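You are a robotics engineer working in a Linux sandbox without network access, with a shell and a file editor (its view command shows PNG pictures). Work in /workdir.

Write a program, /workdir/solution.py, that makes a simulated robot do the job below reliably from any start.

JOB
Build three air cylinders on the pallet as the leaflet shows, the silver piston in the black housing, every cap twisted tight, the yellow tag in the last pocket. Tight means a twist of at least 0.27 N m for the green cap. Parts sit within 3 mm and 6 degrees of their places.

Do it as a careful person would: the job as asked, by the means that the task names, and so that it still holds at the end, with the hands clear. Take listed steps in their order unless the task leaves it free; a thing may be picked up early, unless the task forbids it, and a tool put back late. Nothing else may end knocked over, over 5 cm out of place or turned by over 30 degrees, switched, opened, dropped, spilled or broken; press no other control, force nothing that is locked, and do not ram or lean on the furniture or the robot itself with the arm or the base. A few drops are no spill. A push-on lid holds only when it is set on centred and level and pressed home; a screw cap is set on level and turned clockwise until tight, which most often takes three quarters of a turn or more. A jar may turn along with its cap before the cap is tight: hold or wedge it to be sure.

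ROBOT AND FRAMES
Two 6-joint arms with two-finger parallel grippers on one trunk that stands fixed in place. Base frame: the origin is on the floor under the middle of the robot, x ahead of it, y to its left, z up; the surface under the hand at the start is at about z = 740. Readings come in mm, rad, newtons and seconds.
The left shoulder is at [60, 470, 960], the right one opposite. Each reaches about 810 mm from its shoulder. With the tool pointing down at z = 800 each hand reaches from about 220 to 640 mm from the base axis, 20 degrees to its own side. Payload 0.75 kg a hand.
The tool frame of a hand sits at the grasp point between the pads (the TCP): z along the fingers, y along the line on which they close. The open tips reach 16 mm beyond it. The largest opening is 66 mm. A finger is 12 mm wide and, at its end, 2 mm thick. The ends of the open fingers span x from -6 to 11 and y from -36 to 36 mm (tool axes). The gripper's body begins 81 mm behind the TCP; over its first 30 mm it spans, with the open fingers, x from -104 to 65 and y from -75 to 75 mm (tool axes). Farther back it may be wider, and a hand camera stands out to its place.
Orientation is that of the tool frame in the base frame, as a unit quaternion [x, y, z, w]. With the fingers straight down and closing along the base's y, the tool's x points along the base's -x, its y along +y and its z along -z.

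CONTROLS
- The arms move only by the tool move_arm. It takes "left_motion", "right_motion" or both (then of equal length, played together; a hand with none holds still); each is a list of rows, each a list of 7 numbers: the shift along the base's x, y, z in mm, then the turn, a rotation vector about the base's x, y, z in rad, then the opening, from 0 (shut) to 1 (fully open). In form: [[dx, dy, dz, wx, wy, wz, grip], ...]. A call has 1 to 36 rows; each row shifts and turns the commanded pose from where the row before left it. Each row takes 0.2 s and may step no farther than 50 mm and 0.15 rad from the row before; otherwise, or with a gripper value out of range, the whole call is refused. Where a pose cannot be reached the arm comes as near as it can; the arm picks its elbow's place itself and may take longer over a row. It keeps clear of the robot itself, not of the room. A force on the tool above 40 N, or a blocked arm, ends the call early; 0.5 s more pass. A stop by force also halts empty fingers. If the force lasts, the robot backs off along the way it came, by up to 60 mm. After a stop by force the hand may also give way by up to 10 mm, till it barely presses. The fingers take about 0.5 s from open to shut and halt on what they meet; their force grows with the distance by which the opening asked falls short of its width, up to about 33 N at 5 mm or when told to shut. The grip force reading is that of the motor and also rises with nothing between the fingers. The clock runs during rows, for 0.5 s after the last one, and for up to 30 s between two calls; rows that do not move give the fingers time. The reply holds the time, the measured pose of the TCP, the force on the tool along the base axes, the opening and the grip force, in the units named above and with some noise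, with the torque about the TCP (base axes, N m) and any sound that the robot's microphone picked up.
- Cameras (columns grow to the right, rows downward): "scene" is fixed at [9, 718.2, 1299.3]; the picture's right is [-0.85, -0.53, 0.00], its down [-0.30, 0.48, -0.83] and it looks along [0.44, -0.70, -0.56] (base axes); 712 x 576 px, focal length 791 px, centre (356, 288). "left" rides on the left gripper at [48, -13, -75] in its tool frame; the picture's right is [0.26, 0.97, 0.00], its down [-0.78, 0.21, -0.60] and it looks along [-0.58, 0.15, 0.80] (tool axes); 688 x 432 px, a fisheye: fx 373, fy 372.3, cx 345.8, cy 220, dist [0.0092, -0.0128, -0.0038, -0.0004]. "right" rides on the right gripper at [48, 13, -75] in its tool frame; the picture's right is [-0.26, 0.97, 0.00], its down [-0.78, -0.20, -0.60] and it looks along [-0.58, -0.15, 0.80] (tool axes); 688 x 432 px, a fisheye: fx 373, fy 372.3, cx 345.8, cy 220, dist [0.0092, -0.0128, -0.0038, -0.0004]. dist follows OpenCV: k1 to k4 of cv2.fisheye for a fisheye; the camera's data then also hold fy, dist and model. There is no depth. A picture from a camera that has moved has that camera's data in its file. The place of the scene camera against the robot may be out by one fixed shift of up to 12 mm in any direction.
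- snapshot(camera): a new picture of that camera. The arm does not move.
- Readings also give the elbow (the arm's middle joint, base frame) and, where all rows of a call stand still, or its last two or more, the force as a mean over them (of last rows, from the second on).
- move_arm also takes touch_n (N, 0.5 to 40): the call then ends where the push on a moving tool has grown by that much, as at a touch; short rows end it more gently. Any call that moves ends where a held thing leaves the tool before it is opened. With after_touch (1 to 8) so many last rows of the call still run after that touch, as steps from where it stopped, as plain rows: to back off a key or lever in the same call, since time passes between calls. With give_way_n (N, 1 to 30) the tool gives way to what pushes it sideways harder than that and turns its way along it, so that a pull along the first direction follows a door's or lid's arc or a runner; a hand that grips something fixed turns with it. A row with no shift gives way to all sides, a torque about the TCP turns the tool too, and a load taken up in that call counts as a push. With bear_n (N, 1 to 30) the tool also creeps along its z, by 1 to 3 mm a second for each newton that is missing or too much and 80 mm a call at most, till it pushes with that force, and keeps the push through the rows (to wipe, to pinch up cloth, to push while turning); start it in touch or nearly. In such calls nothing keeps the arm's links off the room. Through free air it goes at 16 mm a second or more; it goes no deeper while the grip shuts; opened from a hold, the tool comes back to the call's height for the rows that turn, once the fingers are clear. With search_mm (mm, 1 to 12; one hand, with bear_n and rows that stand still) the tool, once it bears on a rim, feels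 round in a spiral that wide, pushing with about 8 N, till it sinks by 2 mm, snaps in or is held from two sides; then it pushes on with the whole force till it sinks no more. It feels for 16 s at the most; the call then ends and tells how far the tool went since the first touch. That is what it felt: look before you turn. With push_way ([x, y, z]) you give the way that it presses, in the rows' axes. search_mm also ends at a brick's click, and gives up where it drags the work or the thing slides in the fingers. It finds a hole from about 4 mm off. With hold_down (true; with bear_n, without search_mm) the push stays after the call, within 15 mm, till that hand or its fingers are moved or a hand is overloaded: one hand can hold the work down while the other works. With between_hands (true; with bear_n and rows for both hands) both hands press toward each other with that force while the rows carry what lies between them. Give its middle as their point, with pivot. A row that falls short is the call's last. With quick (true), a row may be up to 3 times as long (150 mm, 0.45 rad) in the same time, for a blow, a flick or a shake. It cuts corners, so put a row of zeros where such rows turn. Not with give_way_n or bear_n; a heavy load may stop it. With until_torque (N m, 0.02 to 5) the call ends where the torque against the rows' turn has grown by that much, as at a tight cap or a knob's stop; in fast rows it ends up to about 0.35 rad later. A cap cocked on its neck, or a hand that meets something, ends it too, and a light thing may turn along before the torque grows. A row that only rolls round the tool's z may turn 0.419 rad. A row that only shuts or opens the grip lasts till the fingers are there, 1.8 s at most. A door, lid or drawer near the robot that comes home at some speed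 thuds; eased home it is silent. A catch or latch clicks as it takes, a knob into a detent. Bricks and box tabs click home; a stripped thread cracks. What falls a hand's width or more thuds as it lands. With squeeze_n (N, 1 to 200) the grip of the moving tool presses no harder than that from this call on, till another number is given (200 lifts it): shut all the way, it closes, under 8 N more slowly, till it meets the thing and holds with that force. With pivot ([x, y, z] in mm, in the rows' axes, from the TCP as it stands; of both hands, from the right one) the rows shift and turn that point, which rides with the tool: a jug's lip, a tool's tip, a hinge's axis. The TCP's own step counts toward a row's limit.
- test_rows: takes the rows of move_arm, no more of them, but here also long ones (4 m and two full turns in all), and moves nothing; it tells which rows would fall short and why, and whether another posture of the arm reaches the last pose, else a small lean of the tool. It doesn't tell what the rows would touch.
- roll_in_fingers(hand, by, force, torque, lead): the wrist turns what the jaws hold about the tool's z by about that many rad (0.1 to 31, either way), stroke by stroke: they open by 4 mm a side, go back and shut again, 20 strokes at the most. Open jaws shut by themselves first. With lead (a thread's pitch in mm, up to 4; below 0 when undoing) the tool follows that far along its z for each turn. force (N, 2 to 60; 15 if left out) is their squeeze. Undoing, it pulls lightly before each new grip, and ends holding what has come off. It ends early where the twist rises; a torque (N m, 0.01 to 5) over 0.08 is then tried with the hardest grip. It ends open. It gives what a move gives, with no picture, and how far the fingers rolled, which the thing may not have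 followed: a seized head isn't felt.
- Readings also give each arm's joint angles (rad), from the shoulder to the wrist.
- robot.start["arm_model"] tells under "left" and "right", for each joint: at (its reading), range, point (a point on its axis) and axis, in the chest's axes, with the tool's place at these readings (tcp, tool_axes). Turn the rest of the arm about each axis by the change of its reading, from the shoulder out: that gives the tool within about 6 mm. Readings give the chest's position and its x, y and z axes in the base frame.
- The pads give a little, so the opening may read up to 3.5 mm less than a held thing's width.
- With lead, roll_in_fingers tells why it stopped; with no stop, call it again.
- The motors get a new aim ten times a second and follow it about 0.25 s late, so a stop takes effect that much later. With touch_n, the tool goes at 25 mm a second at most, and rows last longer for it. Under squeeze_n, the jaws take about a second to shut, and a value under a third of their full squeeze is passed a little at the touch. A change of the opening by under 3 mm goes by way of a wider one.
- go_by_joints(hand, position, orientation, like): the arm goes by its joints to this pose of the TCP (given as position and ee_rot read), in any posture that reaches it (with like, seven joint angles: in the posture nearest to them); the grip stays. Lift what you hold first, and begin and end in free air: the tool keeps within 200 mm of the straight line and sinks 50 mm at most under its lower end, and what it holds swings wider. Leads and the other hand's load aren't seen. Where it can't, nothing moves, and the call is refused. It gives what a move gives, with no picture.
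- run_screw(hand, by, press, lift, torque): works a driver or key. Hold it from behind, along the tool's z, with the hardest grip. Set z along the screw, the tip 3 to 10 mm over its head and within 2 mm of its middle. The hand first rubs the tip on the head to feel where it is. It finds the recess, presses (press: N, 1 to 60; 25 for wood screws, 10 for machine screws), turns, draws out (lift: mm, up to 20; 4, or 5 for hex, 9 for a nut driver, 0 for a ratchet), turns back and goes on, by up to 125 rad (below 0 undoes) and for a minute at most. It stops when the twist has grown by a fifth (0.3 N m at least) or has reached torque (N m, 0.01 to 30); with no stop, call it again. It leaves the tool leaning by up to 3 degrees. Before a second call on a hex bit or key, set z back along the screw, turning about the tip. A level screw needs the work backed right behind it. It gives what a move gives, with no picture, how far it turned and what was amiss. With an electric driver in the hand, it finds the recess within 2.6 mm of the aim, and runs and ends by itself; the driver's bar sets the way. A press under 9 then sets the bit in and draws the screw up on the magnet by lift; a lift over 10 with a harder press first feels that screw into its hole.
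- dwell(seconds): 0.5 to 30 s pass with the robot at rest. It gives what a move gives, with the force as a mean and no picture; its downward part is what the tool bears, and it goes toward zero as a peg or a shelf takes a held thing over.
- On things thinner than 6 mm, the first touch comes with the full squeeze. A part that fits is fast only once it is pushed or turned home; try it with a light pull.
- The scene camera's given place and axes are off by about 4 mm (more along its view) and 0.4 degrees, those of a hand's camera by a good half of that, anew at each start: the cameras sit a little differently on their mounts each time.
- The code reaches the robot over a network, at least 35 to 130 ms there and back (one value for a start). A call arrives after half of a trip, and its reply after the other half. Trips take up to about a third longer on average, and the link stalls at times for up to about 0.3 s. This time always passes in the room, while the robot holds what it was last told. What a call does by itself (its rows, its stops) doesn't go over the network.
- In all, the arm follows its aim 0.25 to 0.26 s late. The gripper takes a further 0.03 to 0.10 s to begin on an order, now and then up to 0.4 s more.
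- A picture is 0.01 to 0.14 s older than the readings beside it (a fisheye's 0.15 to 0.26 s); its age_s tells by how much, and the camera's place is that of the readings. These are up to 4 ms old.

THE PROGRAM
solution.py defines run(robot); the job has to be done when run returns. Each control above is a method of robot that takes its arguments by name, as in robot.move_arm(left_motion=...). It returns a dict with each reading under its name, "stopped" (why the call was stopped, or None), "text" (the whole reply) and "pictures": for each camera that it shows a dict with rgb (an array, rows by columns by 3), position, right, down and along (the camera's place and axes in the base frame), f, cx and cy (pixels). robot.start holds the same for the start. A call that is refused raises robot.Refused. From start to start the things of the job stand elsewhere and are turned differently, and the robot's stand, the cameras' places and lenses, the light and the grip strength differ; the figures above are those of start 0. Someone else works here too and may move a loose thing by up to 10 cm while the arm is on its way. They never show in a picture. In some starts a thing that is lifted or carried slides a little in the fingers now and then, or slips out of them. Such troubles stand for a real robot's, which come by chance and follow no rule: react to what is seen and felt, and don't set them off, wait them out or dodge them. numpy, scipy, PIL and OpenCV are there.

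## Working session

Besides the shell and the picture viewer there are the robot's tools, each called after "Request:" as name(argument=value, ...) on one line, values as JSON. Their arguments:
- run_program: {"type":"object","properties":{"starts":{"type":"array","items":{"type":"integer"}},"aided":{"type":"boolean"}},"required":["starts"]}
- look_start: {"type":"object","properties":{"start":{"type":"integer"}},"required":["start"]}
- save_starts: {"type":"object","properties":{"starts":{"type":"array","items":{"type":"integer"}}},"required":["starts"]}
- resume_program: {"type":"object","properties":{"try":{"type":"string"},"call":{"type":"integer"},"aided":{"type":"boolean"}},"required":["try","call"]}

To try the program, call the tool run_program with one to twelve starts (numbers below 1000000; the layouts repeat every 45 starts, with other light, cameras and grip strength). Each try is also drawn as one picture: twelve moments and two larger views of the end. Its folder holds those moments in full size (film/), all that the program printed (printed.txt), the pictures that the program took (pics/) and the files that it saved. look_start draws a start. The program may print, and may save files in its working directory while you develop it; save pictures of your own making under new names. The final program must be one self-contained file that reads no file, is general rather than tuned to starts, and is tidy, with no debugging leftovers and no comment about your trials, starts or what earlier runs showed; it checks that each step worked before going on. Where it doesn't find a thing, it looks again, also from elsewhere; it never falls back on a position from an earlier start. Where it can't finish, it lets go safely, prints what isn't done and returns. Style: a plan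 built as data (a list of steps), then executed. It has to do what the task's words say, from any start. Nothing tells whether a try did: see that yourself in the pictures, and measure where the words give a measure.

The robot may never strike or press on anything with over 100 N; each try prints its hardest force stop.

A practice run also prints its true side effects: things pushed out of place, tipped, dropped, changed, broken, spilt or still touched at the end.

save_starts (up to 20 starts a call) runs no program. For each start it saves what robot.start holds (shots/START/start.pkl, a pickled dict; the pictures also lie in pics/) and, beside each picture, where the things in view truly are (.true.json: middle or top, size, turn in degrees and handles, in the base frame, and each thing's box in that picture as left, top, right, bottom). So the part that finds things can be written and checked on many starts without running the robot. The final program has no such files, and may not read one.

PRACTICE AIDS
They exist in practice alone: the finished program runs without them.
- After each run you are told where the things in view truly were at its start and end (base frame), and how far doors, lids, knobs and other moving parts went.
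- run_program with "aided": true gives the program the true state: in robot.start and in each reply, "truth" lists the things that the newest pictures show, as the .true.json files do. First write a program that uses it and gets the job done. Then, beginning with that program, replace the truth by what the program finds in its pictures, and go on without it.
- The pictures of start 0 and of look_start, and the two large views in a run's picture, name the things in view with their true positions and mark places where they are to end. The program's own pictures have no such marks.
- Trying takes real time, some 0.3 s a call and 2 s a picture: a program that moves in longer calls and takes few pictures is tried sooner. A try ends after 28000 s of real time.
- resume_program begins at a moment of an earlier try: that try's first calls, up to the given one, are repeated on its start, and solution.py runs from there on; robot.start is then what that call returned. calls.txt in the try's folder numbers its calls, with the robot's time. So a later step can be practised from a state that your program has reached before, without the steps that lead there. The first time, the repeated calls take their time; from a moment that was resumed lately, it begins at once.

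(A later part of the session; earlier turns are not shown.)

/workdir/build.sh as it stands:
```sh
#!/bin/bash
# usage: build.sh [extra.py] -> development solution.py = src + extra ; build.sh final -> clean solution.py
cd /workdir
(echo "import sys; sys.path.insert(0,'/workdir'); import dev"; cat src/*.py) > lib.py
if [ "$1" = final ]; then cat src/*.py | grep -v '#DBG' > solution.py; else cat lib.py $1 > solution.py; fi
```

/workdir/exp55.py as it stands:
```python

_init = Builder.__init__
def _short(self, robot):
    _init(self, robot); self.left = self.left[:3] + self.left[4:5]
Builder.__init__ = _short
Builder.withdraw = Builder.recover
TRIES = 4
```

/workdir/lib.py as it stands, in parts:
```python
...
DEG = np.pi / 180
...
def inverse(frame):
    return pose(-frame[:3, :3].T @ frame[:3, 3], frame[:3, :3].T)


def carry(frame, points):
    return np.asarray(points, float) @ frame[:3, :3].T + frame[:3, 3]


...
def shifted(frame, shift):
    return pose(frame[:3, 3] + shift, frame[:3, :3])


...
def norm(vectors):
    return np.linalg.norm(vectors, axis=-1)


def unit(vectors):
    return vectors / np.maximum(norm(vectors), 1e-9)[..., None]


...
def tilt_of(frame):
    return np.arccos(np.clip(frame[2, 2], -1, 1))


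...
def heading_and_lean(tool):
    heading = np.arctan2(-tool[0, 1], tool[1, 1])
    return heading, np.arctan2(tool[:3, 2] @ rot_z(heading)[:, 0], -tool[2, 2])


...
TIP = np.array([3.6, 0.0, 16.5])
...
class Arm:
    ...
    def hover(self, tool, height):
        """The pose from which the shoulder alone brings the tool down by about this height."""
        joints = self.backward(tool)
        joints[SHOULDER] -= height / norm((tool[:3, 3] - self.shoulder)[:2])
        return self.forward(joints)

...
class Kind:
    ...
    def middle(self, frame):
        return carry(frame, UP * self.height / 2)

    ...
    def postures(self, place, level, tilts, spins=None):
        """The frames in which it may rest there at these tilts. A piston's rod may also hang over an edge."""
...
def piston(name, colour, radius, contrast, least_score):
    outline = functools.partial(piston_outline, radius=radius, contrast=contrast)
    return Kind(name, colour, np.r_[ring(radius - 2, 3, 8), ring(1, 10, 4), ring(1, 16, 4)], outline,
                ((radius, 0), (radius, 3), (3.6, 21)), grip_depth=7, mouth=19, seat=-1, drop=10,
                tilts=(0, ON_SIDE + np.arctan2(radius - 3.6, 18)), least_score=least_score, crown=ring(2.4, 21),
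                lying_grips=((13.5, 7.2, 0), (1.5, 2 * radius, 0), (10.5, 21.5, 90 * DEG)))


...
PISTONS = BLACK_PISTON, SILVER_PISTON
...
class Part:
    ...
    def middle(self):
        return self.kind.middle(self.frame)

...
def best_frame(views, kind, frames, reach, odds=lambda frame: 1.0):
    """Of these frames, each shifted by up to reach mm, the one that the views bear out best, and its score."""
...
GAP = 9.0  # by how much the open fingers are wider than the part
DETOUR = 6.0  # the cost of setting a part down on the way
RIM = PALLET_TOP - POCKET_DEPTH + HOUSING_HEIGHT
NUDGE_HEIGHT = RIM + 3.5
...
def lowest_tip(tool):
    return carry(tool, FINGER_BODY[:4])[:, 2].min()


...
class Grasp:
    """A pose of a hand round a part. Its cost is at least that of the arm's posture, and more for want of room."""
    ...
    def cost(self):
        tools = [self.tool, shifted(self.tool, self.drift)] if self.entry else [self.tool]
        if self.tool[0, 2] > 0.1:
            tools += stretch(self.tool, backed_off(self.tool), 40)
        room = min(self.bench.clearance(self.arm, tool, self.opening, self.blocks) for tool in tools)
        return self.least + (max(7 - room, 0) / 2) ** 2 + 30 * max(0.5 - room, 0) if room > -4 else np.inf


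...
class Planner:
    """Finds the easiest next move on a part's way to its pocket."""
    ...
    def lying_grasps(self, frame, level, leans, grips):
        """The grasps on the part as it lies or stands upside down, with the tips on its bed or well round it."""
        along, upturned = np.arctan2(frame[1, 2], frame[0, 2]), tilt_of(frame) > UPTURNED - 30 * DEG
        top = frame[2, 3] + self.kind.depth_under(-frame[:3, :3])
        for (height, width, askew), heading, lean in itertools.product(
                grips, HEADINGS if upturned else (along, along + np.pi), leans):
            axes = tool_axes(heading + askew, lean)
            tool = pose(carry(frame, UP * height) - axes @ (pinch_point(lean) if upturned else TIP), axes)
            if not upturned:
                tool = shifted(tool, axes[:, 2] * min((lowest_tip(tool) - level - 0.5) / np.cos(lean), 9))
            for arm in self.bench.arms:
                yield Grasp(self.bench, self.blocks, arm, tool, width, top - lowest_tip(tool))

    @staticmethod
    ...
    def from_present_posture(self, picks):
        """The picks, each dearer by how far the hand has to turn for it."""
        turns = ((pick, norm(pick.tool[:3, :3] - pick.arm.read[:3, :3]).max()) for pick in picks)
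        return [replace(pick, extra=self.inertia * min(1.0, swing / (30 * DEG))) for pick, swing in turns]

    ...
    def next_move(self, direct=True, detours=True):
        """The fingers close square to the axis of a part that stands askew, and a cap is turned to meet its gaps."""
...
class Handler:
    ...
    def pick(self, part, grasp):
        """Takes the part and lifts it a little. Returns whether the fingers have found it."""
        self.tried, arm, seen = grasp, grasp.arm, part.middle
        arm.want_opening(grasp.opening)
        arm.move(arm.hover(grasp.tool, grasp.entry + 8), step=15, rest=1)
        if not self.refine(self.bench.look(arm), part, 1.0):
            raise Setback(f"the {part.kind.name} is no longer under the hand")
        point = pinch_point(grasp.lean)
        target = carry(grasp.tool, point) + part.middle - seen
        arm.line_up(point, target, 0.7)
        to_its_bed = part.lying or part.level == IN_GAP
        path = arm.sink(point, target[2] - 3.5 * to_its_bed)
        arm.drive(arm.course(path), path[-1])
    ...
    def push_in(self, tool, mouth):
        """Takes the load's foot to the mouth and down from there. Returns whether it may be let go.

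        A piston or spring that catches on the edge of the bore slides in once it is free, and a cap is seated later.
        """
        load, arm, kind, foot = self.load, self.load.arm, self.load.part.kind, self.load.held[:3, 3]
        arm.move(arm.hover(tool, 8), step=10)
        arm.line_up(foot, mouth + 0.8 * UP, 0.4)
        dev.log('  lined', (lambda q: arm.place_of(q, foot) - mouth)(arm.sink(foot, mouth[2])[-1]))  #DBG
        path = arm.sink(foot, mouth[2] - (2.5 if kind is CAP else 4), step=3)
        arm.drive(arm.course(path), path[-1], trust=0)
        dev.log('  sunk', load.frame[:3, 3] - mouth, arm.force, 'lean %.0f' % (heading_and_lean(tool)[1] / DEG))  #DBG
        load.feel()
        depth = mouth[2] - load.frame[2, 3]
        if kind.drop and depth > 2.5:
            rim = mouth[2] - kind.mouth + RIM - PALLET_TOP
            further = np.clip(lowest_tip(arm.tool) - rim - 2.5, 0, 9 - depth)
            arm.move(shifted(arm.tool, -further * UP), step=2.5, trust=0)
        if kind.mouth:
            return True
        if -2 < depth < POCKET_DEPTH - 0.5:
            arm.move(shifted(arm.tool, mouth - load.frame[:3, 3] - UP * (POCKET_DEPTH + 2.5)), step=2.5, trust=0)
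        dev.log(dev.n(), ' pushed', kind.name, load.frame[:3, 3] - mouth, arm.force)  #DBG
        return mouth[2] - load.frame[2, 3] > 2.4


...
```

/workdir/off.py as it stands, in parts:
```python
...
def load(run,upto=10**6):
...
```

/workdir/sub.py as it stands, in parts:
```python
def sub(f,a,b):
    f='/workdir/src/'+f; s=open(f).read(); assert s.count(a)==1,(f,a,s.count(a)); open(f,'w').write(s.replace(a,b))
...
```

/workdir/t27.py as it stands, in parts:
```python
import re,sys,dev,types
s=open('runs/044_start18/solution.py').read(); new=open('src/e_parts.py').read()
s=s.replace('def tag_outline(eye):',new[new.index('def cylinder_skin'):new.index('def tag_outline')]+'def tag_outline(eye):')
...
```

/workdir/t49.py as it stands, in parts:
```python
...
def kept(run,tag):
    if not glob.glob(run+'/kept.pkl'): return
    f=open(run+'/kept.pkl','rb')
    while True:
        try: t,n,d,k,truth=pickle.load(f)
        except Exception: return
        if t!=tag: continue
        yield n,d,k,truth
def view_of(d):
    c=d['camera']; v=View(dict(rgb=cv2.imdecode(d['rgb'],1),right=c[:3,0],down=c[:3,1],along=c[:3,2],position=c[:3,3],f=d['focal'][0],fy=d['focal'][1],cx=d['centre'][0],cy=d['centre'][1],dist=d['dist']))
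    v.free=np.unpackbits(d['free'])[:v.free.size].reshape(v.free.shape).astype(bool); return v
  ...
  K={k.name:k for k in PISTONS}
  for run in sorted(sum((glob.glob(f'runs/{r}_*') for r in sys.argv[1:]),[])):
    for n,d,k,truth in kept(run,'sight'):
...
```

View /workdir/v/a.png

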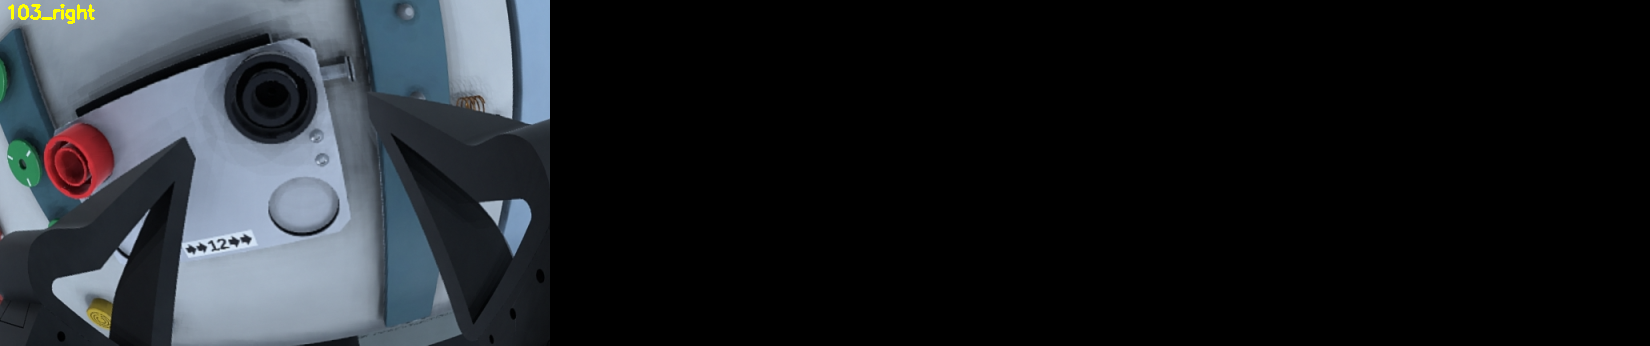

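```bash
cd /workdir; cat > t57.py <<'E'
from t49 import *
K={k.name:k for k in PISTONS}
for run in sorted(sum((glob.glob(f'runs/{r}_*') for r in sys.argv[1:]),[])):
    for n,d,k,truth in kept(run,'sight'):
        if k['kind'] not in K: continue
        kind=K[k['kind']]; mid=kind.middle(k['frame'])
        T=[t for t in truth or [] if t['name']==kind.name and norm(np.subtract(t['centre'],mid))<25]
        if not T or not 60<T[0]['tilt']<150: continue
        v=view_of(d)
        fr=kind.postures(mid,k['level'],kind.tilts)
        G=[[f for f in fr if lo<tilt_of(f)/DEG<hi] for lo,hi in((95,112),(112,140))]
        if not G[0]: continue
        (a,fa),(b,fb)=[best_frame([v],kind,g,13) for g in G]
        e=unit(v.eye-mid)
        print(run[5:],n,kind.name[:6],'true',T[0]['tilt'],'flat %.2f over %.2f ratio %.2f'%(a,b,a/b),'elev %.0f axis %.0f'%(np.arcsin(e[2])/DEG,np.arccos(e@fa[:3,2])/DEG),(kind.middle(fa)-T[0]['centre'])[:2].round(),(kind.middle(fb)-T[0]['centre'])[:2].round())
E
export OMP_NUM_THREADS=1; (python t57.py 055 > /tmp/a.txt & python t57.py 050 051 053 045 043 > /tmp/b.txt; wait); cat /tmp/a.txt /tmp/b.txt | awk '$11<1.06 || $5>112'; cat /tmp/a.txt /tmp/b.txt | wc -l
```

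```text
055_start139 102 silver true 102 flat 0.33 over 0.33 ratio 1.02 elev 84 axis 101 [0. 4.] [0. 6.]
055_start139 104 silver true 102 flat 0.39 over 0.39 ratio 1.01 elev 26 axis 164 [-1. 12.] [ 1. 13.]
055_start139 108 silver true 102 flat 0.41 over 0.43 ratio 0.96 elev 26 axis 165 [ 1. 13.] [ 1. 13.]
055_start139 128 silver true 102 flat 0.43 over 0.50 ratio 0.87 elev 36 axis 157 [-1.  2.] [-1.  2.]
055_start178 101 silver true 102 flat 0.10 over 0.10 ratio 0.94 elev 67 axis 116 [  4. -10.] [  8. -12.]
055_start49 106 silver true 102 flat 0.33 over 0.32 ratio 1.04 elev 86 axis 100 [0. 4.] [1. 7.]
055_start49 108 silver true 102 flat 0.34 over 0.35 ratio 0.97 elev 27 axis 164 [ 2. 12.] [ 2. 12.]
055_start49 112 silver true 102 flat 0.33 over 0.37 ratio 0.91 elev 28 axis 163 [-0. 13.] [-0. 13.]
055_start49 131 silver true 102 flat 0.42 over 0.52 ratio 0.80 elev 35 axis 157 [-3.  0.] [-3. -1.]
055_start49 133 silver true 102 flat 0.41 over 0.43 ratio 0.95 elev 71 axis 121 [-3.  3.] [-2.  5.]
055_start49 155 silver true 102 flat 0.50 over 0.48 ratio 1.05 elev 35 axis 49 [-2.  1.] [-3.  4.]
055_start94 106 silver true 102 flat 0.34 over 0.35 ratio 0.98 elev 27 axis 165 [ 1. 12.] [ 1. 13.]
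055_start94 110 silver true 102 flat 0.33 over 0.35 ratio 0.96 elev 28 axis 40 [1. 3.] [ 2. 14.]
055_start94 112 silver true 102 flat 0.44 over 0.44 ratio 1.00 elev 44 axis 56 [1. 3.] [1. 5.]
043_start25 174 black  true 108 flat 0.43 over 0.49 ratio 0.88 elev 76 axis 95 [2. 1.] [3. 3.]
045_start0 143 black  true 124 flat 0.58 over 0.62 ratio 0.94 elev 61 axis 80 [-6. -5.] [-6. -4.]
045_start0 178 black  true 123 flat 0.40 over 0.65 ratio 0.61 elev 28 axis 170 [ -9. -10.] [ -9. -10.]
045_start0 213 black  true 123 flat 0.49 over 0.66 ratio 0.74 elev 74 axis 113 [-8.  1.] [-8. -0.]
045_start34 160 black  true 124 flat 0.61 over 0.65 ratio 0.95 elev 61 axis 80 [ 4. -3.] [ 4. -2.]
045_start34 197 black  true 123 flat 0.65 over 0.66 ratio 0.98 elev 63 axis 81 [ 3. -4.] [ 4. -3.]
045_start4 128 silver true 102 flat 0.40 over 0.41 ratio 0.97 elev 27 axis 162 [2. 6.] [ 3. 14.]
045_start4 132 silver true 102 flat 0.36 over 0.38 ratio 0.94 elev 28 axis 163 [ 2. 11.] [-0. 12.]
050_start0 33 black  true 124 flat 0.50 over 0.62 ratio 0.81 elev 58 axis 76 [-5. -6.] [-5. -3.]
050_start0 94 black  true 124 flat 0.49 over 0.71 ratio 0.68 elev 84 axis 106 [-5. -0.] [-5. -0.]
050_start0 96 black  true 124 flat 0.61 over 0.64 ratio 0.96 elev 67 axis 86 [-6. -4.] [-5. -3.]
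050_start1024 57 black  true 124 flat 0.41 over 0.56 ratio 0.73 elev 71 axis 124 [ 6. -2.] [ 4. -3.]
050_start1024 59 black  true 124 flat 0.54 over 0.70 ratio 0.77 elev 37 axis 58 [ 4. -6.] [ 6. -2.]
050_start124 59 black  true 124 flat 0.40 over 0.57 ratio 0.70 elev 72 axis 124 [ 7. -2.] [ 3. -2.]
050_start124 83 black  true 124 flat 0.45 over 0.71 ratio 0.63 elev 76 axis 95 [ 5. -6.] [ 5. -3.]
050_start169 33 black  true 124 flat 0.48 over 0.70 ratio 0.68 elev 85 axis 105 [4. 0.] [ 4. -1.]
050_start169 64 black  true 124 flat 0.41 over 0.62 ratio 0.66 elev 73 axis 125 [ 5. -3.] [ 5. -2.]
050_start169 66 black  true 124 flat 0.46 over 0.62 ratio 0.75 elev 37 axis 159 [ 8. -1.] [ 6. -2.]
050_start169 68 black  true 124 flat 0.40 over 0.61 ratio 0.66 elev 73 axis 123 [ 7. -2.] [ 4. -2.]
050_start169 103 black  true 124 flat 0.42 over 0.71 ratio 0.59 elev 77 axis 96 [ 5. -2.] [ 5. -3.]
050_start34 63 black  true 124 flat 0.42 over 0.59 ratio 0.71 elev 71 axis 123 [ 6. -1.] [ 4. -1.]
050_start34 65 black  true 124 flat 0.48 over 0.62 ratio 0.77 elev 37 axis 161 [9. 1.] [ 4. -1.]
050_start34 67 black  true 124 flat 0.42 over 0.60 ratio 0.70 elev 71 axis 127 [ 4. -1.] [ 4. -1.]
050_start34 71 black  true 124 flat 0.48 over 0.62 ratio 0.78 elev 36 axis 161 [9. 1.] [ 5. -2.]
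050_start34 73 black  true 124 flat 0.47 over 0.72 ratio 0.66 elev 74 axis 93 [ 4. -5.] [ 4. -1.]
050_start45 55 black  true 124 flat 0.63 over 0.65 ratio 0.98 elev 68 axis 87 [-7. -3.] [-7. -2.]
050_start79 33 black  true 124 flat 0.48 over 0.71 ratio 0.68 elev 84 axis 105 [ 5. -1.] [ 5. -2.]
050_start79 76 black  true 123 flat 0.42 over 0.59 ratio 0.70 elev 72 axis 126 [ 6. -2.] [ 5. -2.]
050_start90 33 black  true 124 flat 0.51 over 0.62 ratio 0.82 elev 58 axis 77 [-7. -7.] [-7. -4.]
050_start90 64 black  true 124 flat 0.42 over 0.73 ratio 0.58 elev 77 axis 96 [-7. -4.] [-7. -0.]
050_start90 82 black  true 109 flat 0.56 over 0.54 ratio 1.03 elev 72 axis 91 [-5.  2.] [-5.  2.]
99
```

```bash
cd /workdir; cp lib.py lib_old.py; cat > e.py <<'E'
from sub import *
sub('src/e_parts.py','''lying_grips=((13.5, 7.2, 0), (1.5, 2 * radius, 0), (10.5, 21.5, 90 * DEG)))''','''lying_grips=((13.5, 7.2, 0), (1.5, 2 * radius, 0), (4, 2 * radius, 0), (10.5, 21.5, 90 * DEG)))''')
sub('src/i_planner.py','''DETOUR = 6.0  # the cost of setting a part down on the way
''','''HOVER = 8.0  # how far above a part the tips are lined up
DETOUR = 6.0  # the cost of setting a part down on the way
''')
sub('src/i_planner.py','''        tools = [self.tool, shifted(self.tool, self.drift)] if self.entry else [self.tool]
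''','''        shares = (1, 1 + HOVER / self.entry) if self.entry else ()
        tools = [self.tool] + [shifted(self.tool, share * self.drift) for share in shares]
''')
sub('src/i_planner.py','''if room > -4 else np.inf''','''if room > -6 else np.inf''')
sub('src/i_planner.py','''        """The grasps on the part as it lies or stands upside down, with the tips on its bed or well round it."""
''','''        """The grasps on the part as it lies or stands upside down, with the tips on its bed or well round it.

        Those are dearer from which the camera sees no more of a piston than the back of its head.
        """
''')
sub('src/i_planner.py','''                yield Grasp(self.bench, self.blocks, arm, tool, width, top - lowest_tip(tool))
''','''                end_on = self.kind in PISTONS and unit((inverse(frame) @ tool @ arm.mount)[:3, 3])[2] < -0.87
                yield Grasp(self.bench, self.blocks, arm, tool, width, top - lowest_tip(tool), 5.0 * end_on)
''')
sub('src/i_planner.py','''        return [replace(pick, extra=self.inertia * min(1.0, swing / (30 * DEG))) for pick, swing in turns]''','''        return [replace(pick, extra=pick.extra + self.inertia * min(1.0, swing / (30 * DEG))) for pick, swing in turns]''')
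sub('src/j_handling.py','''grasp.entry + 8)''','''grasp.entry + HOVER)''')
sub('src/j_handling.py','''arm.hover(tool, 8)''','''arm.hover(tool, HOVER)''')
E
python e.py; ./build.sh exp55.py; grep -n "def hover" -A12 src/c_arm.py; grep -n "def sink" -A16 src/c_arm.py;  grep -n "def line_up" -A28 src/c_arm.py
cat > t58.py <<'E'
import sys,pickle,os,time
from lib import *
os.chdir('/tmp')
for run in sys.argv[1:]:
  for n,s in pickle.load(open(f'/workdir/v/055_start{run}.pkl','rb')):
    bench,part,pocket,inertia=pickle.loads(s)
    p=Planner(bench,part,pocket); p.inertia=inertia; t=time.time(); m=p.next_move()
    if m.pick: print(run,n,part.middle,'%.0f'%m.cost,m.pick.arm.name,(np.array(heading_and_lean(m.pick.tool)+heading_and_lean(m.put.tool))/DEG).round(),m.pick.width,'grip at %.1f'%carry(inverse(part.frame),carry(m.pick.tool,TIP))[2],'%.1fs'%(time.time()-t))
    else: print(run,n,'none')
E
python t58.py 223 88 133 64
```

```text
187:    def hover(self, tool, height):
188-        """The pose from which the shoulder alone brings the tool down by about this height."""
189-        joints = self.backward(tool)
190-        joints[SHOULDER] -= height / norm((tool[:3, 3] - self.shoulder)[:2])
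191-        return self.forward(joints)
192-
193-    def line_up(self, point, target, tolerance, by=SHOULDER, tries=7):
194-        """Sets the wrist so that the shoulder alone will bring this point of the tool down on the target.
195-
196-        By the elbow, the point is brought right to the target.
197-        """
198-        for _ in range(tries):
199-            joints = self.backward(self.read)
207:    def sink(self, point, height, step=4.0):
208-        """The joints along which the shoulder alone brings this point of the tool to that height."""
209-        start, end = self.backward(self.read), self.backward(self.read)
210-        place = self.place_of(start, point)
211-        for _ in range(3):
212-            end[SHOULDER] += (self.place_of(end, point)[2] - height) / norm((place - self.shoulder)[:2])
213-        return list(np.linspace(start, end, int(np.ceil(abs(place[2] - height) / step)) + 1)[1:])
214-
215-    def relax(self):
216-        """Takes the push off the joints, so that none creeps on later."""
217-        self.send([self.aim(self.backward(self.read))])
218-
219-    def want_opening(self, opening):
220-        self.grip = float(np.clip(opening / MAX_OPENING, 0, 1))
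221-
222-    def set_opening(self, opening):
223-        self.want_opening(opening)
193:    def line_up(self, point, target, tolerance, by=SHOULDER, tries=7):
194-        """Sets the wrist so that the shoulder alone will bring this point of the tool down on the target.
195-
196-        By the elbow, the point is brought right to the target.
197-        """
198-        for _ in range(tries):
199-            joints = self.backward(self.read)
200-            change = (self.solve(point, target, [by, *WRIST]) - joints) * (SHAKE[0] != 0)
201-            astray = abs(change) * [0, 0, 2 * HAND, HAND, HAND, 0] > tolerance
202-            if not astray.any() or (by == ELBOW and norm(self.place_of(joints, point) - target) < tolerance):
203-                return
204-            joints += change * astray
205-            self.drive([self.aim(joints + shake * astray) for shake in SHAKE], joints, trust=0.5)
206-
207-    def sink(self, point, height, step=4.0):
208-        """The joints along which the shoulder alone brings this point of the tool to that height."""
209-        start, end = self.backward(self.read), self.backward(self.read)
210-        place = self.place_of(start, point)
211-        for _ in range(3):
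212-            end[SHOULDER] += (self.place_of(end, point)[2] - height) / norm((place - self.shoulder)[:2])
213-        return list(np.linspace(start, end, int(np.ceil(abs(place[2] - height) / step)) + 1)[1:])
214-
215-    def relax(self):
216-        """Takes the push off the joints, so that none creeps on later."""
217-        self.send([self.aim(self.backward(self.read))])
218-
219-    def want_opening(self, opening):
220-        self.grip = float(np.clip(opening / MAX_OPENING, 0, 1))
221-
223 107 [463.52 -86.26 745.74] 104 right [ 90.  10. -30.  10.] 15.0 grip at 3.9 1.8s
223 110 [462.19 -87.75 745.54] 92 right [90. 30. 30. 30.] 7.2 grip at 14.9 1.3s
223 112 [461.74 -87.66 745.7 ] 101 right [89. 40. 90. 40.] 7.2 grip at 14.8 1.0s
223 150 [453.45 -89.89 745.74] 118 right [-105.  -20.  -60.  -20.] 7.2 grip at 15.1 2.4s
223 153 [452.16 -89.54 745.48] 88 right [-102.  -20.  -60.  -20.] 7.2 grip at 15.0 1.6s
223 185 [452.46 -90.57 745.74] 92 right [ 75.  20. 120.  20.] 7.2 grip at 15.1 2.0s
223 188 [452.24 -90.41 745.56] 86 right [ 76.  20. 120.  20.] 7.2 grip at 15.0 1.9s
223 205 [321.04 -60.07 745.74] 14 right [122. -30. 120.  50.] 7.2 grip at 12.8 1.2s
223 207 [319.6  -58.88 745.66] 13 right [120. -30. 120.  50.] 7.2 grip at 12.8 1.2s
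88 112 [464.19 -86.34 745.74] 104 right [ 90.  10. -30.  10.] 15.0 grip at 3.9 1.7s
88 115 [462.85 -86.16 745.5 ] 97 right [ 89.  10. -30.  10.] 15.0 grip at 4.0 1.6s
88 131 [266.89 -41.93 745.74] 14 right [149.  40. -60. -40.] 7.2 grip at 12.7 0.7s
88 133 [265.75 -36.44 745.72] 13 right [153.  40. -60. -40.] 7.2 grip at 12.7 0.6s
133 99 [463.46 -86.24 745.74] 45 right [ 90.  10. -30.  10.] 15.0 grip at 3.9 1.6s
133 102 [462.88 -86.96 745.78] 70 right [90. 40. 90. 40.] 7.2 grip at 14.9 1.1s
133 104 none
133 106 [463.59 -87.14 745.61] 66 right [ 89.  10. -30.  10.] 15.0 grip at 3.9 1.6s
133 108 [463.43 -86.65 745.59] 54 right [ 90.  10. -30.  10.] 15.0 grip at 3.9 1.5s
133 126 [266.88 -41.93 745.74] 14 right [149.  40. -60. -40.] 7.2 grip at 12.7 0.8s
133 128 [265.59 -36.71 745.75] 13 right [152.  40. -60. -40.] 7.2 grip at 12.7 0.8s
64 133 [369.64  33.23 745.74] 38 right [ -0.  40. -30.   0.] 21.5 grip at 10.9 1.3s
64 136 [366.53  32.91 746.03] 28 left [-174.  -10.    0.    0.] 21.5 grip at 11.3 2.1s
64 139 [369.42  33.34 745.86] 36 right [  4.  40. -30.   0.] 21.5 grip at 10.9 1.4s
64 142 [368.15  32.4  745.68] 31 right [  4.  40. -30.   0.] 21.5 grip at 10.9 1.3s
64 159 [294.23  57.62 745.74] 14 left [-110.   40.  -90.  -40.] 7.2 grip at 12.7 1.0s
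64 162 [299.6   58.57 745.96] 13 left [-121.   40.  -90.  -40.] 7.2 grip at 12.5 0.9sTraceback (most recent call last):
  File "/workdir/e.py", line 2, in <module>
    sub('src/e_parts.py','''lying_grips=((13.5, 7.2, 0), (1.5, 2 * radius, 0), (10.5, 21.5, 90 * DEG)))''','''lying_grips=((13.5, 7.2, 0), (1.5, 2 * radius, 0), (4, 2 * radius, 0), (10.5, 21.5, 90 * DEG)))''')
    ~~~^^^^^^^^^^^^^^^^^^^^^^^^^^^^^^^^^^^^^^^^^^^^^^^^^^^^^^^^^^^^^^^^^^^^^^^^^^^^^^^^^^^^^^^^^^^^^^^^^^^^^^^^^^^^^^^^^^^^^^^^^^^^^^^^^^^^^^^^^^^^^^^^^^^^^^^^^^^^^^^^^^^^^^^^^^^^^^^^^^^^^^^^^^^^^^^^^^^^^^^^^^
  File "/workdir/sub.py", line 2, in sub
    f='/workdir/src/'+f; s=open(f).read(); assert s.count(a)==1,(f,a,s.count(a)); open(f,'w').write(s.replace(a,b))
                           ~~~~^^^
FileNotFoundError: [Errno 2] No such file or directory: '/workdir/src/src/e_parts.py'
```

```bash
cd /workdir; sed -i "s#sub('src/#sub('#" e.py; python e.py && ./build.sh exp55.py && python t58.py 223 88 133 64
```

```text
223 107 [463.52 -86.26 745.74] 36 right [ 90.  10. -30.  10.] 15.0 grip at 6.2 2.2s
223 110 [462.19 -87.75 745.54] 79 right [ 90.  10. -30.  10.] 15.0 grip at 6.2 1.7s
223 112 [461.74 -87.66 745.7 ] 64 right [ 89.  10. -30.  10.] 15.0 grip at 6.2 1.7s
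223 150 [453.45 -89.89 745.74] 118 right [-105.  -20.  -60.  -20.] 7.2 grip at 15.1 2.1s
223 153 [452.16 -89.54 745.48] 112 right [-102.  -20.  -60.  -20.] 7.2 grip at 15.0 1.9s
223 185 [452.46 -90.57 745.74] 101 right [ 75.  20. 120.  20.] 7.2 grip at 15.1 2.4s
223 188 [452.24 -90.41 745.56] 96 right [ 76.  20. 120.  20.] 7.2 grip at 15.0 2.0s
223 205 [321.04 -60.07 745.74] 14 right [122. -30. 120.  50.] 7.2 grip at 12.8 1.5s
223 207 [319.6  -58.88 745.66] 13 right [120. -30. 120.  50.] 7.2 grip at 12.8 1.3s
88 112 [464.19 -86.34 745.74] 40 right [ 90.  10. -30.  10.] 15.0 grip at 6.2 2.0s
88 115 [462.85 -86.16 745.5 ] 44 right [ 89.  10. -30.  10.] 15.0 grip at 6.3 2.0s
88 131 [266.89 -41.93 745.74] 14 right [149.  40. -60. -40.] 7.2 grip at 12.7 1.1s
88 133 [265.75 -36.44 745.72] 13 right [153.  40. -60. -40.] 7.2 grip at 12.7 1.0s
133 99 [463.46 -86.24 745.74] 32 right [ 90.  10. -30.  10.] 15.0 grip at 6.2 1.8s
133 102 [462.88 -86.96 745.78] 32 right [ 90.  10. -30.  10.] 15.0 grip at 6.2 1.8s
133 104 [465.75 -90.55 742.99] 192 right [-105.    0.  150.   -0.] 15.0 grip at 6.6 2.0s
133 106 [463.59 -87.14 745.61] 40 right [ 89.  10. -30.  10.] 15.0 grip at 6.2 1.7s
133 108 [463.43 -86.65 745.59] 32 right [ 90.  10. -30.  10.] 15.0 grip at 6.2 1.7s
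133 126 [266.88 -41.93 745.74] 14 right [149.  40. -60. -40.] 7.2 grip at 12.7 1.1s
133 128 [265.59 -36.71 745.75] 13 right [152.  40. -60. -40.] 7.2 grip at 12.7 1.0s
64 133 [369.64  33.23 745.74] 38 right [ -0.  40. -30.   0.] 21.5 grip at 10.9 1.4s
64 136 [366.53  32.91 746.03] 28 left [-174.  -10.    0.    0.] 21.5 grip at 11.3 2.4s
64 139 [369.42  33.34 745.86] 36 right [  4.  40. -30.   0.] 21.5 grip at 10.9 1.4s
64 142 [368.15  32.4  745.68] 31 right [  4.  40. -30.   0.] 21.5 grip at 10.9 1.4s
64 159 [294.23  57.62 745.74] 14 left [-110.   40.  -90.  -40.] 7.2 grip at 12.7 1.3s
64 162 [299.6   58.57 745.96] 13 left [-121.   40.  -90.  -40.] 7.2 grip at 12.5 1.2s
```

Request:
run_program(starts=[49,139,88,178,223,1033,268,313], aided=true)

```text
start 49: the program ran to its end; ended at 343 s after 200 calls; force stops 0; side effects: none; picture: runs/056_start49/film.png
truly, at the start (base frame, mm): assembly pallet middle [407.0, 161.0, 757.0], turned -80.0 degrees; red housing middle [215.0, 119.0, 752.0], turned -78.0 degrees; black piston middle [210.0, 5.0, 764.0], turned -90.0 degrees; bronze spring middle [380.0, -39.0, 748.0], turned -32.0 degrees; black housing middle [288.0, 102.0, 752.0], turned 83.0 degrees; silver piston middle [473.0, -59.0, 746.0], turned 173.0 degrees; bronze spring middle [270.0, 225.0, 748.0], turned -178.0 degrees; silver housing middle [221.0, 225.0, 752.0], turned -97.0 degrees; black piston middle [296.0, -53.0, 747.0], turned -14.0 degrees; bronze spring middle [516.0, -25.0, 748.0], turned 105.0 degrees; yellow data tag middle [230.0, 352.0, 749.0], turned -104.0 degrees; green cap middle [308.0, 314.0, 765.0], turned -77.0 degrees; green cap middle [378.0, 330.0, 765.0], turned -77.0 degrees; green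 cap middle [448.0, 346.0, 765.0], turned -77.0 degrees; piston holder middle [340.0, 5.0, 750.0], turned -90.0 degrees; cap holder middle [378.0, 330.0, 752.0], turned -77.0 degrees
truly, at the end (base frame, mm): assembly pallet middle [408.0, 160.0, 757.0], turned -80.0 degrees; red housing middle [431.0, 225.0, 783.0], turned -78.0 degrees; black piston middle [210.0, 5.0, 764.0], turned -90.0 degrees; bronze spring middle [380.0, -39.0, 748.0], turned -32.0 degrees; black housing middle [454.0, 108.0, 783.0], turned 97.0 degrees; silver piston middle [453.0, 108.0, 784.0], turned 61.0 degrees; bronze spring middle [270.0, 225.0, 748.0], turned -178.0 degrees; silver housing middle [384.0, 96.0, 783.0], turned -98.0 degrees; black piston middle [296.0, -53.0, 747.0], turned -14.0 degrees; bronze spring middle [516.0, -25.0, 748.0], turned 105.0 degrees; yellow data tag middle [230.0, 352.0, 749.0], turned -104.0 degrees; green cap middle [308.0, 314.0, 765.0], turned -77.0 degrees; green cap middle [378.0, 330.0, 765.0], turned -77.0 degrees; green cap middle [448.0, 346.0, 765.0], turned -77.0 degrees; piston holder middle [340.0, 5.0, 750.0], turned -90.0 degrees; leaflet middle [671.0, 173.0, 873.0], turned -93.0 degrees
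fit the red housing (back left pocket): no red housing could be taken where one had been seen

start 139: the program ran to its end; ended at 249 s after 143 calls; force stops 0; side effects: none; picture: runs/056_start139/film.png
truly, at the start (base frame, mm): assembly pallet middle [407.0, 161.0, 757.0], turned -80.0 degrees; red housing middle [215.0, 119.0, 752.0], turned -78.0 degrees; black piston middle [210.0, 5.0, 764.0], turned -90.0 degrees; bronze spring middle [380.0, -39.0, 748.0], turned -32.0 degrees; black housing middle [288.0, 102.0, 752.0], turned 83.0 degrees; silver piston middle [473.0, -59.0, 746.0], turned 173.0 degrees; bronze spring middle [270.0, 225.0, 748.0], turned -178.0 degrees; silver housing middle [221.0, 225.0, 752.0], turned -97.0 degrees; black piston middle [296.0, -53.0, 747.0], turned -14.0 degrees; bronze spring middle [516.0, -25.0, 748.0], turned 105.0 degrees; yellow data tag middle [230.0, 352.0, 749.0], turned -104.0 degrees; green cap middle [308.0, 314.0, 765.0], turned -77.0 degrees; green cap middle [378.0, 330.0, 765.0], turned -77.0 degrees; green cap middle [448.0, 346.0, 765.0], turned -77.0 degrees; piston holder middle [340.0, 5.0, 750.0], turned -90.0 degrees; cap holder middle [378.0, 330.0, 752.0], turned -77.0 degrees
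truly, at the end (base frame, mm): assembly pallet middle [407.0, 161.0, 757.0], turned -79.0 degrees; red housing middle [430.0, 227.0, 783.0], turned -79.0 degrees; black piston middle [210.0, 5.0, 764.0], turned -90.0 degrees; bronze spring middle [380.0, -39.0, 748.0], turned -32.0 degrees; black housing middle [452.0, 109.0, 783.0], turned 128.0 degrees; silver piston middle [452.0, 110.0, 784.0], turned 53.0 degrees; bronze spring middle [270.0, 225.0, 748.0], turned -178.0 degrees; silver housing middle [383.0, 96.0, 783.0], turned -82.0 degrees; black piston middle [296.0, -53.0, 747.0], turned -14.0 degrees; bronze spring middle [516.0, -25.0, 748.0], turned 105.0 degrees; yellow data tag middle [230.0, 352.0, 749.0], turned -104.0 degrees; green cap middle [308.0, 314.0, 765.0], turned -77.0 degrees; green cap middle [378.0, 330.0, 765.0], turned -77.0 degrees; green cap middle [448.0, 346.0, 765.0], turned -77.0 degrees; piston holder middle [340.0, 5.0, 750.0], turned -90.0 degrees; leaflet middle [671.0, 173.0, 873.0], turned -93.0 degrees

start 88: the program ran to its end; ended at 373 s after 207 calls; force stops 0; side effects: none; picture: runs/056_start88/film.png
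truly, at the start (base frame, mm): assembly pallet middle [427.0, 10.0, 757.0], turned -88.0 degrees; red housing middle [321.0, -11.0, 752.0], turned -93.0 degrees; black piston middle [404.0, -205.0, 750.0], turned 105.0 degrees; bronze spring middle [561.0, 10.0, 748.0], turned 153.0 degrees; black housing middle [237.0, 9.0, 752.0], turned -120.0 degrees; silver piston middle [463.0, -86.0, 746.0], turned 134.0 degrees; bronze spring middle [425.0, -176.0, 747.0], turned -2.0 degrees; silver housing middle [261.0, 133.0, 752.0], turned -115.0 degrees; black piston middle [520.0, -73.0, 750.0], turned -146.0 degrees; bronze spring middle [556.0, -189.0, 748.0], turned 7.0 degrees; yellow data tag middle [278.0, 198.0, 749.0], turned -89.0 degrees; green cap middle [398.0, 144.0, 765.0], turned -88.0 degrees; green cap middle [470.0, 146.0, 765.0], turned -88.0 degrees; green cap middle [542.0, 149.0, 765.0], turned -88.0 degrees; piston holder middle [362.0, -130.0, 750.0], turned -90.0 degrees; cap holder middle [470.0, 146.0, 752.0], turned -88.0 degrees
truly, at the end (base frame, mm): assembly pallet middle [428.0, 8.0, 757.0], turned -87.0 degrees; red housing middle [460.0, 69.0, 783.0], turned -95.0 degrees; black piston middle [404.0, -205.0, 750.0], turned 105.0 degrees; bronze spring middle [561.0, 10.0, 748.0], turned 153.0 degrees; black housing middle [466.0, -49.0, 783.0], turned 48.0 degrees; silver piston middle [467.0, -48.0, 784.0], turned -166.0 degrees; bronze spring middle [425.0, -176.0, 747.0], turned -2.0 degrees; silver housing middle [396.0, -53.0, 783.0], turned -10.0 degrees; black piston middle [520.0, -73.0, 750.0], turned -146.0 degrees; bronze spring middle [556.0, -189.0, 748.0], turned 7.0 degrees; yellow data tag middle [278.0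, 198.0, 749.0], turned -89.0 degrees; green cap middle [398.0, 144.0, 765.0], turned -88.0 degrees; green cap middle [470.0, 146.0, 765.0], turned -88.0 degrees; green cap middle [542.0, 149.0, 765.0], turned -88.0 degrees; piston holder middle [362.0, -130.0, 750.0], turned -90.0 degrees; cap holder middle [470.0, 146.0, 752.0], turned -88.0 degrees
fit the red housing (back left pocket): the red housing is no longer under the hand
fit the red housing (back left pocket): no red housing could be taken where one had been seen

start 178: the program ran to its end; ended at 340 s after 180 calls; force stops 0; side effects: none; picture: runs/056_start178/film.png
truly, at the start (base frame, mm): assembly pallet middle [427.0, 10.0, 757.0], turned -88.0 degrees; red housing middle [321.0, -11.0, 752.0], turned -93.0 degrees; black piston middle [404.0, -205.0, 750.0], turned 105.0 degrees; bronze spring middle [561.0, 10.0, 748.0], turned 153.0 degrees; black housing middle [237.0, 9.0, 752.0], turned -120.0 degrees; silver piston middle [463.0, -86.0, 746.0], turned 134.0 degrees; bronze spring middle [425.0, -176.0, 747.0], turned -2.0 degrees; silver housing middle [261.0, 133.0, 752.0], turned -115.0 degrees; black piston middle [520.0, -73.0, 750.0], turned -146.0 degrees; bronze spring middle [556.0, -189.0, 748.0], turned 7.0 degrees; yellow data tag middle [278.0, 198.0, 749.0], turned -89.0 degrees; green cap middle [398.0, 144.0, 765.0], turned -88.0 degrees; green cap middle [470.0, 146.0, 765.0], turned -88.0 degrees; green cap middle [542.0, 149.0, 765.0], turned -88.0 degrees; cap holder middle [470.0, 146.0, 752.0], turned -88.0 degrees; piston holder middle [362.0, -130.0, 750.0], turned -90.0 degrees
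truly, at the end (base frame, mm): assembly pallet middle [427.0, 10.0, 757.0], turned -88.0 degrees; red housing middle [460.0, 70.0, 783.0], turned 117.0 degrees; black piston middle [404.0, -205.0, 750.0], turned 105.0 degrees; bronze spring middle [561.0, 10.0, 748.0], turned 153.0 degrees; black housing middle [464.0, -49.0, 783.0], turned 46.0 degrees; silver piston middle [463.0, -49.0, 784.0], turned -144.0 degrees; bronze spring middle [425.0, -176.0, 747.0], turned -2.0 degrees; silver housing middle [394.0, -51.0, 783.0], turned -10.0 degrees; black piston middle [520.0, -73.0, 750.0], turned -146.0 degrees; bronze spring middle [556.0, -189.0, 748.0], turned 7.0 degrees; yellow data tag middle [278.0, 198.0, 749.0], turned -89.0 degrees; green cap middle [398.0, 144.0, 765.0], turned -88.0 degrees; green cap middle [470.0, 146.0, 765.0], turned -88.0 degrees; green cap middle [542.0, 149.0, 765.0], turned -88.0 degrees; piston holder middle [362.0, -130.0, 750.0], turned -90.0 degrees; cap holder middle [470.0, 146.0, 752.0], turned -88.0 degrees

start 223: the program ran to its end; ended at 339 s after 191 calls; force stops 0; side effects: none; picture: runs/056_start223/film.png
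truly, at the start (base frame, mm): assembly pallet middle [427.0, 10.0, 757.0], turned -88.0 degrees; red housing middle [321.0, -11.0, 752.0], turned -93.0 degrees; black piston middle [404.0, -205.0, 750.0], turned 105.0 degrees; bronze spring middle [561.0, 10.0, 748.0], turned 153.0 degrees; black housing middle [237.0, 9.0, 752.0], turned -120.0 degrees; silver piston middle [463.0, -86.0, 746.0], turned 134.0 degrees; bronze spring middle [425.0, -176.0, 747.0], turned -2.0 degrees; silver housing middle [261.0, 133.0, 752.0], turned -115.0 degrees; black piston middle [520.0, -73.0, 750.0], turned -146.0 degrees; bronze spring middle [556.0, -189.0, 748.0], turned 7.0 degrees; yellow data tag middle [278.0, 198.0, 749.0], turned -89.0 degrees; green cap middle [398.0, 145.0, 765.0], turned -88.0 degrees; green cap middle [470.0, 147.0, 765.0], turned -88.0 degrees; green cap middle [542.0, 149.0, 765.0], turned -88.0 degrees; piston holder middle [362.0, -130.0, 750.0], turned -90.0 degrees; cap holder middle [470.0, 147.0, 752.0], turned -88.0 degrees
truly, at the end (base frame, mm): assembly pallet middle [427.0, 10.0, 757.0], turned -88.0 degrees; red housing middle [461.0, 70.0, 783.0], turned -157.0 degrees; black piston middle [404.0, -205.0, 750.0], turned 105.0 degrees; bronze spring middle [561.0, 10.0, 748.0], turned 153.0 degrees; black housing middle [463.0, -49.0, 783.0], turned 48.0 degrees; silver piston middle [462.0, -49.0, 784.0], turned 173.0 degrees; bronze spring middle [425.0, -176.0, 747.0], turned -2.0 degrees; silver housing middle [393.0, -51.0, 783.0], turned -10.0 degrees; black piston middle [520.0, -73.0, 750.0], turned -146.0 degrees; bronze spring middle [556.0, -189.0, 748.0], turned 7.0 degrees; yellow data tag middle [278.0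, 198.0, 749.0], turned -89.0 degrees; green cap middle [398.0, 145.0, 765.0], turned -88.0 degrees; green cap middle [470.0, 147.0, 765.0], turned -88.0 degrees; green cap middle [542.0, 149.0, 765.0], turned -88.0 degrees; piston holder middle [362.0, -130.0, 750.0], turned -90.0 degrees; cap holder middle [470.0, 147.0, 752.0], turned -88.0 degrees
fit the red housing (back left pocket): no red housing could be taken where one had been seen

start 1033: the program ran to its end; ended at 303 s after 160 calls; force stops 0; side effects: none; picture: runs/056_start1033/film.png
truly, at the start (base frame, mm): assembly pallet middle [427.0, 10.0, 757.0], turned -88.0 degrees; red housing middle [321.0, -11.0, 752.0], turned -93.0 degrees; black piston middle [404.0, -205.0, 750.0], turned 105.0 degrees; bronze spring middle [561.0, 10.0, 748.0], turned 153.0 degrees; black housing middle [237.0, 9.0, 752.0], turned -120.0 degrees; silver piston middle [463.0, -86.0, 746.0], turned 134.0 degrees; bronze spring middle [425.0, -176.0, 747.0], turned -2.0 degrees; silver housing middle [261.0, 133.0, 752.0], turned -115.0 degrees; black piston middle [520.0, -73.0, 750.0], turned -146.0 degrees; bronze spring middle [556.0, -189.0, 748.0], turned 7.0 degrees; yellow data tag middle [278.0, 198.0, 749.0], turned -89.0 degrees; green cap middle [398.0, 144.0, 765.0], turned -88.0 degrees; green cap middle [470.0, 146.0, 765.0], turned -88.0 degrees; green cap middle [542.0, 149.0, 765.0], turned -88.0 degrees; piston holder middle [362.0, -130.0, 750.0], turned -90.0 degrees; cap holder middle [470.0, 146.0, 752.0], turned -88.0 degrees
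truly, at the end (base frame, mm): assembly pallet middle [427.0, 10.0, 757.0], turned -88.0 degrees; red housing middle [459.0, 71.0, 783.0], turned 116.0 degrees; black piston middle [404.0, -205.0, 750.0], turned 105.0 degrees; bronze spring middle [561.0, 10.0, 748.0], turned 153.0 degrees; black housing middle [465.0, -48.0, 783.0], turned 46.0 degrees; silver piston middle [465.0, -48.0, 784.0], turned -179.0 degrees; bronze spring middle [425.0, -176.0, 747.0], turned -2.0 degrees; silver housing middle [395.0, -52.0, 783.0], turned -10.0 degrees; black piston middle [520.0, -73.0, 750.0], turned -146.0 degrees; bronze spring middle [556.0, -189.0, 748.0], turned 7.0 degrees; yellow data tag middle [278.0, 198.0, 749.0], turned -89.0 degrees; green cap middle [398.0, 144.0, 765.0], turned -88.0 degrees; green cap middle [470.0, 146.0, 765.0], turned -88.0 degrees; green cap middle [542.0, 149.0, 765.0], turned -88.0 degrees; piston holder middle [362.0, -130.0, 750.0], turned -90.0 degrees; cap holder middle [470.0, 146.0, 752.0], turned -88.0 degrees

start 268: the program ran to its end; ended at 363 s after 192 calls; force stops 0; side effects: none; picture: runs/056_start268/film.png
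truly, at the start (base frame, mm): assembly pallet middle [427.0, 10.0, 757.0], turned -88.0 degrees; red housing middle [321.0, -11.0, 752.0], turned -93.0 degrees; black piston middle [404.0, -205.0, 750.0], turned 105.0 degrees; bronze spring middle [561.0, 10.0, 748.0], turned 153.0 degrees; black housing middle [237.0, 9.0, 752.0], turned -120.0 degrees; silver piston middle [463.0, -86.0, 746.0], turned 134.0 degrees; bronze spring middle [425.0, -176.0, 747.0], turned -2.0 degrees; silver housing middle [261.0, 133.0, 752.0], turned -115.0 degrees; black piston middle [520.0, -73.0, 750.0], turned -146.0 degrees; bronze spring middle [556.0, -189.0, 748.0], turned 7.0 degrees; yellow data tag middle [278.0, 198.0, 749.0], turned -89.0 degrees; green cap middle [398.0, 144.0, 765.0], turned -88.0 degrees; green cap middle [470.0, 146.0, 765.0], turned -88.0 degrees; green cap middle [542.0, 149.0, 765.0], turned -88.0 degrees; cap holder middle [470.0, 146.0, 752.0], turned -88.0 degrees; piston holder middle [362.0, -130.0, 750.0], turned -90.0 degrees
truly, at the end (base frame, mm): assembly pallet middle [427.0, 10.0, 757.0], turned -88.0 degrees; red housing middle [460.0, 71.0, 783.0], turned -3.0 degrees; black piston middle [404.0, -205.0, 750.0], turned 105.0 degrees; bronze spring middle [561.0, 10.0, 748.0], turned 153.0 degrees; black housing middle [463.0, -49.0, 783.0], turned 46.0 degrees; silver piston middle [464.0, -49.0, 784.0], turned 56.0 degrees; bronze spring middle [425.0, -176.0, 747.0], turned -2.0 degrees; silver housing middle [395.0, -51.0, 783.0], turned -10.0 degrees; black piston middle [520.0, -73.0, 750.0], turned -146.0 degrees; bronze spring middle [556.0, -189.0, 748.0], turned 7.0 degrees; yellow data tag middle [278.0, 198.0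, 749.0], turned -89.0 degrees; green cap middle [398.0, 144.0, 765.0], turned -88.0 degrees; green cap middle [470.0, 146.0, 765.0], turned -88.0 degrees; green cap middle [542.0, 149.0, 765.0], turned -88.0 degrees; piston holder middle [362.0, -130.0, 750.0], turned -90.0 degrees; cap holder middle [470.0, 146.0, 752.0], turned -88.0 degrees

start 313: the program ran to its end; ended at 330 s after 171 calls; force stops 0; side effects: none; picture: runs/056_start313/film.png
truly, at the start (base frame, mm): assembly pallet middle [427.0, 10.0, 757.0], turned -88.0 degrees; red housing middle [321.0, -11.0, 752.0], turned -93.0 degrees; black piston middle [404.0, -205.0, 750.0], turned 105.0 degrees; bronze spring middle [561.0, 10.0, 748.0], turned 153.0 degrees; black housing middle [237.0, 9.0, 752.0], turned -120.0 degrees; silver piston middle [463.0, -86.0, 746.0], turned 134.0 degrees; bronze spring middle [425.0, -176.0, 747.0], turned -2.0 degrees; silver housing middle [261.0, 133.0, 752.0], turned -115.0 degrees; black piston middle [520.0, -73.0, 750.0], turned -146.0 degrees; bronze spring middle [556.0, -189.0, 748.0], turned 7.0 degrees; yellow data tag middle [278.0, 198.0, 749.0], turned -89.0 degrees; green cap middle [398.0, 144.0, 765.0], turned -88.0 degrees; green cap middle [470.0, 146.0, 765.0], turned -88.0 degrees; green cap middle [542.0, 149.0, 765.0], turned -88.0 degrees; piston holder middle [362.0, -130.0, 750.0], turned -90.0 degrees; cap holder middle [470.0, 146.0, 752.0], turned -88.0 degrees
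truly, at the end (base frame, mm): assembly pallet middle [427.0, 10.0, 757.0], turned -88.0 degrees; red housing middle [460.0, 70.0, 783.0], turned 117.0 degrees; black piston middle [404.0, -205.0, 750.0], turned 105.0 degrees; bronze spring middle [561.0, 10.0, 748.0], turned 153.0 degrees; black housing middle [463.0, -49.0, 783.0], turned 47.0 degrees; silver piston middle [463.0, -49.0, 784.0], turned 178.0 degrees; bronze spring middle [425.0, -176.0, 747.0], turned -2.0 degrees; silver housing middle [394.0, -51.0, 783.0], turned -10.0 degrees; black piston middle [520.0, -73.0, 750.0], turned -146.0 degrees; bronze spring middle [556.0, -189.0, 748.0], turned 7.0 degrees; yellow data tag middle [278.0, 198.0, 749.0], turned -89.0 degrees; green cap middle [398.0, 144.0, 765.0], turned -88.0 degrees; green cap middle [470.0, 146.0, 765.0], turned -88.0 degrees; green cap middle [542.0, 149.0, 765.0], turned -88.0 degrees; piston holder middle [362.0, -130.0, 750.0], turned -90.0 degrees; cap holder middle [470.0, 146.0, 752.0], turned -88.0 degrees
```

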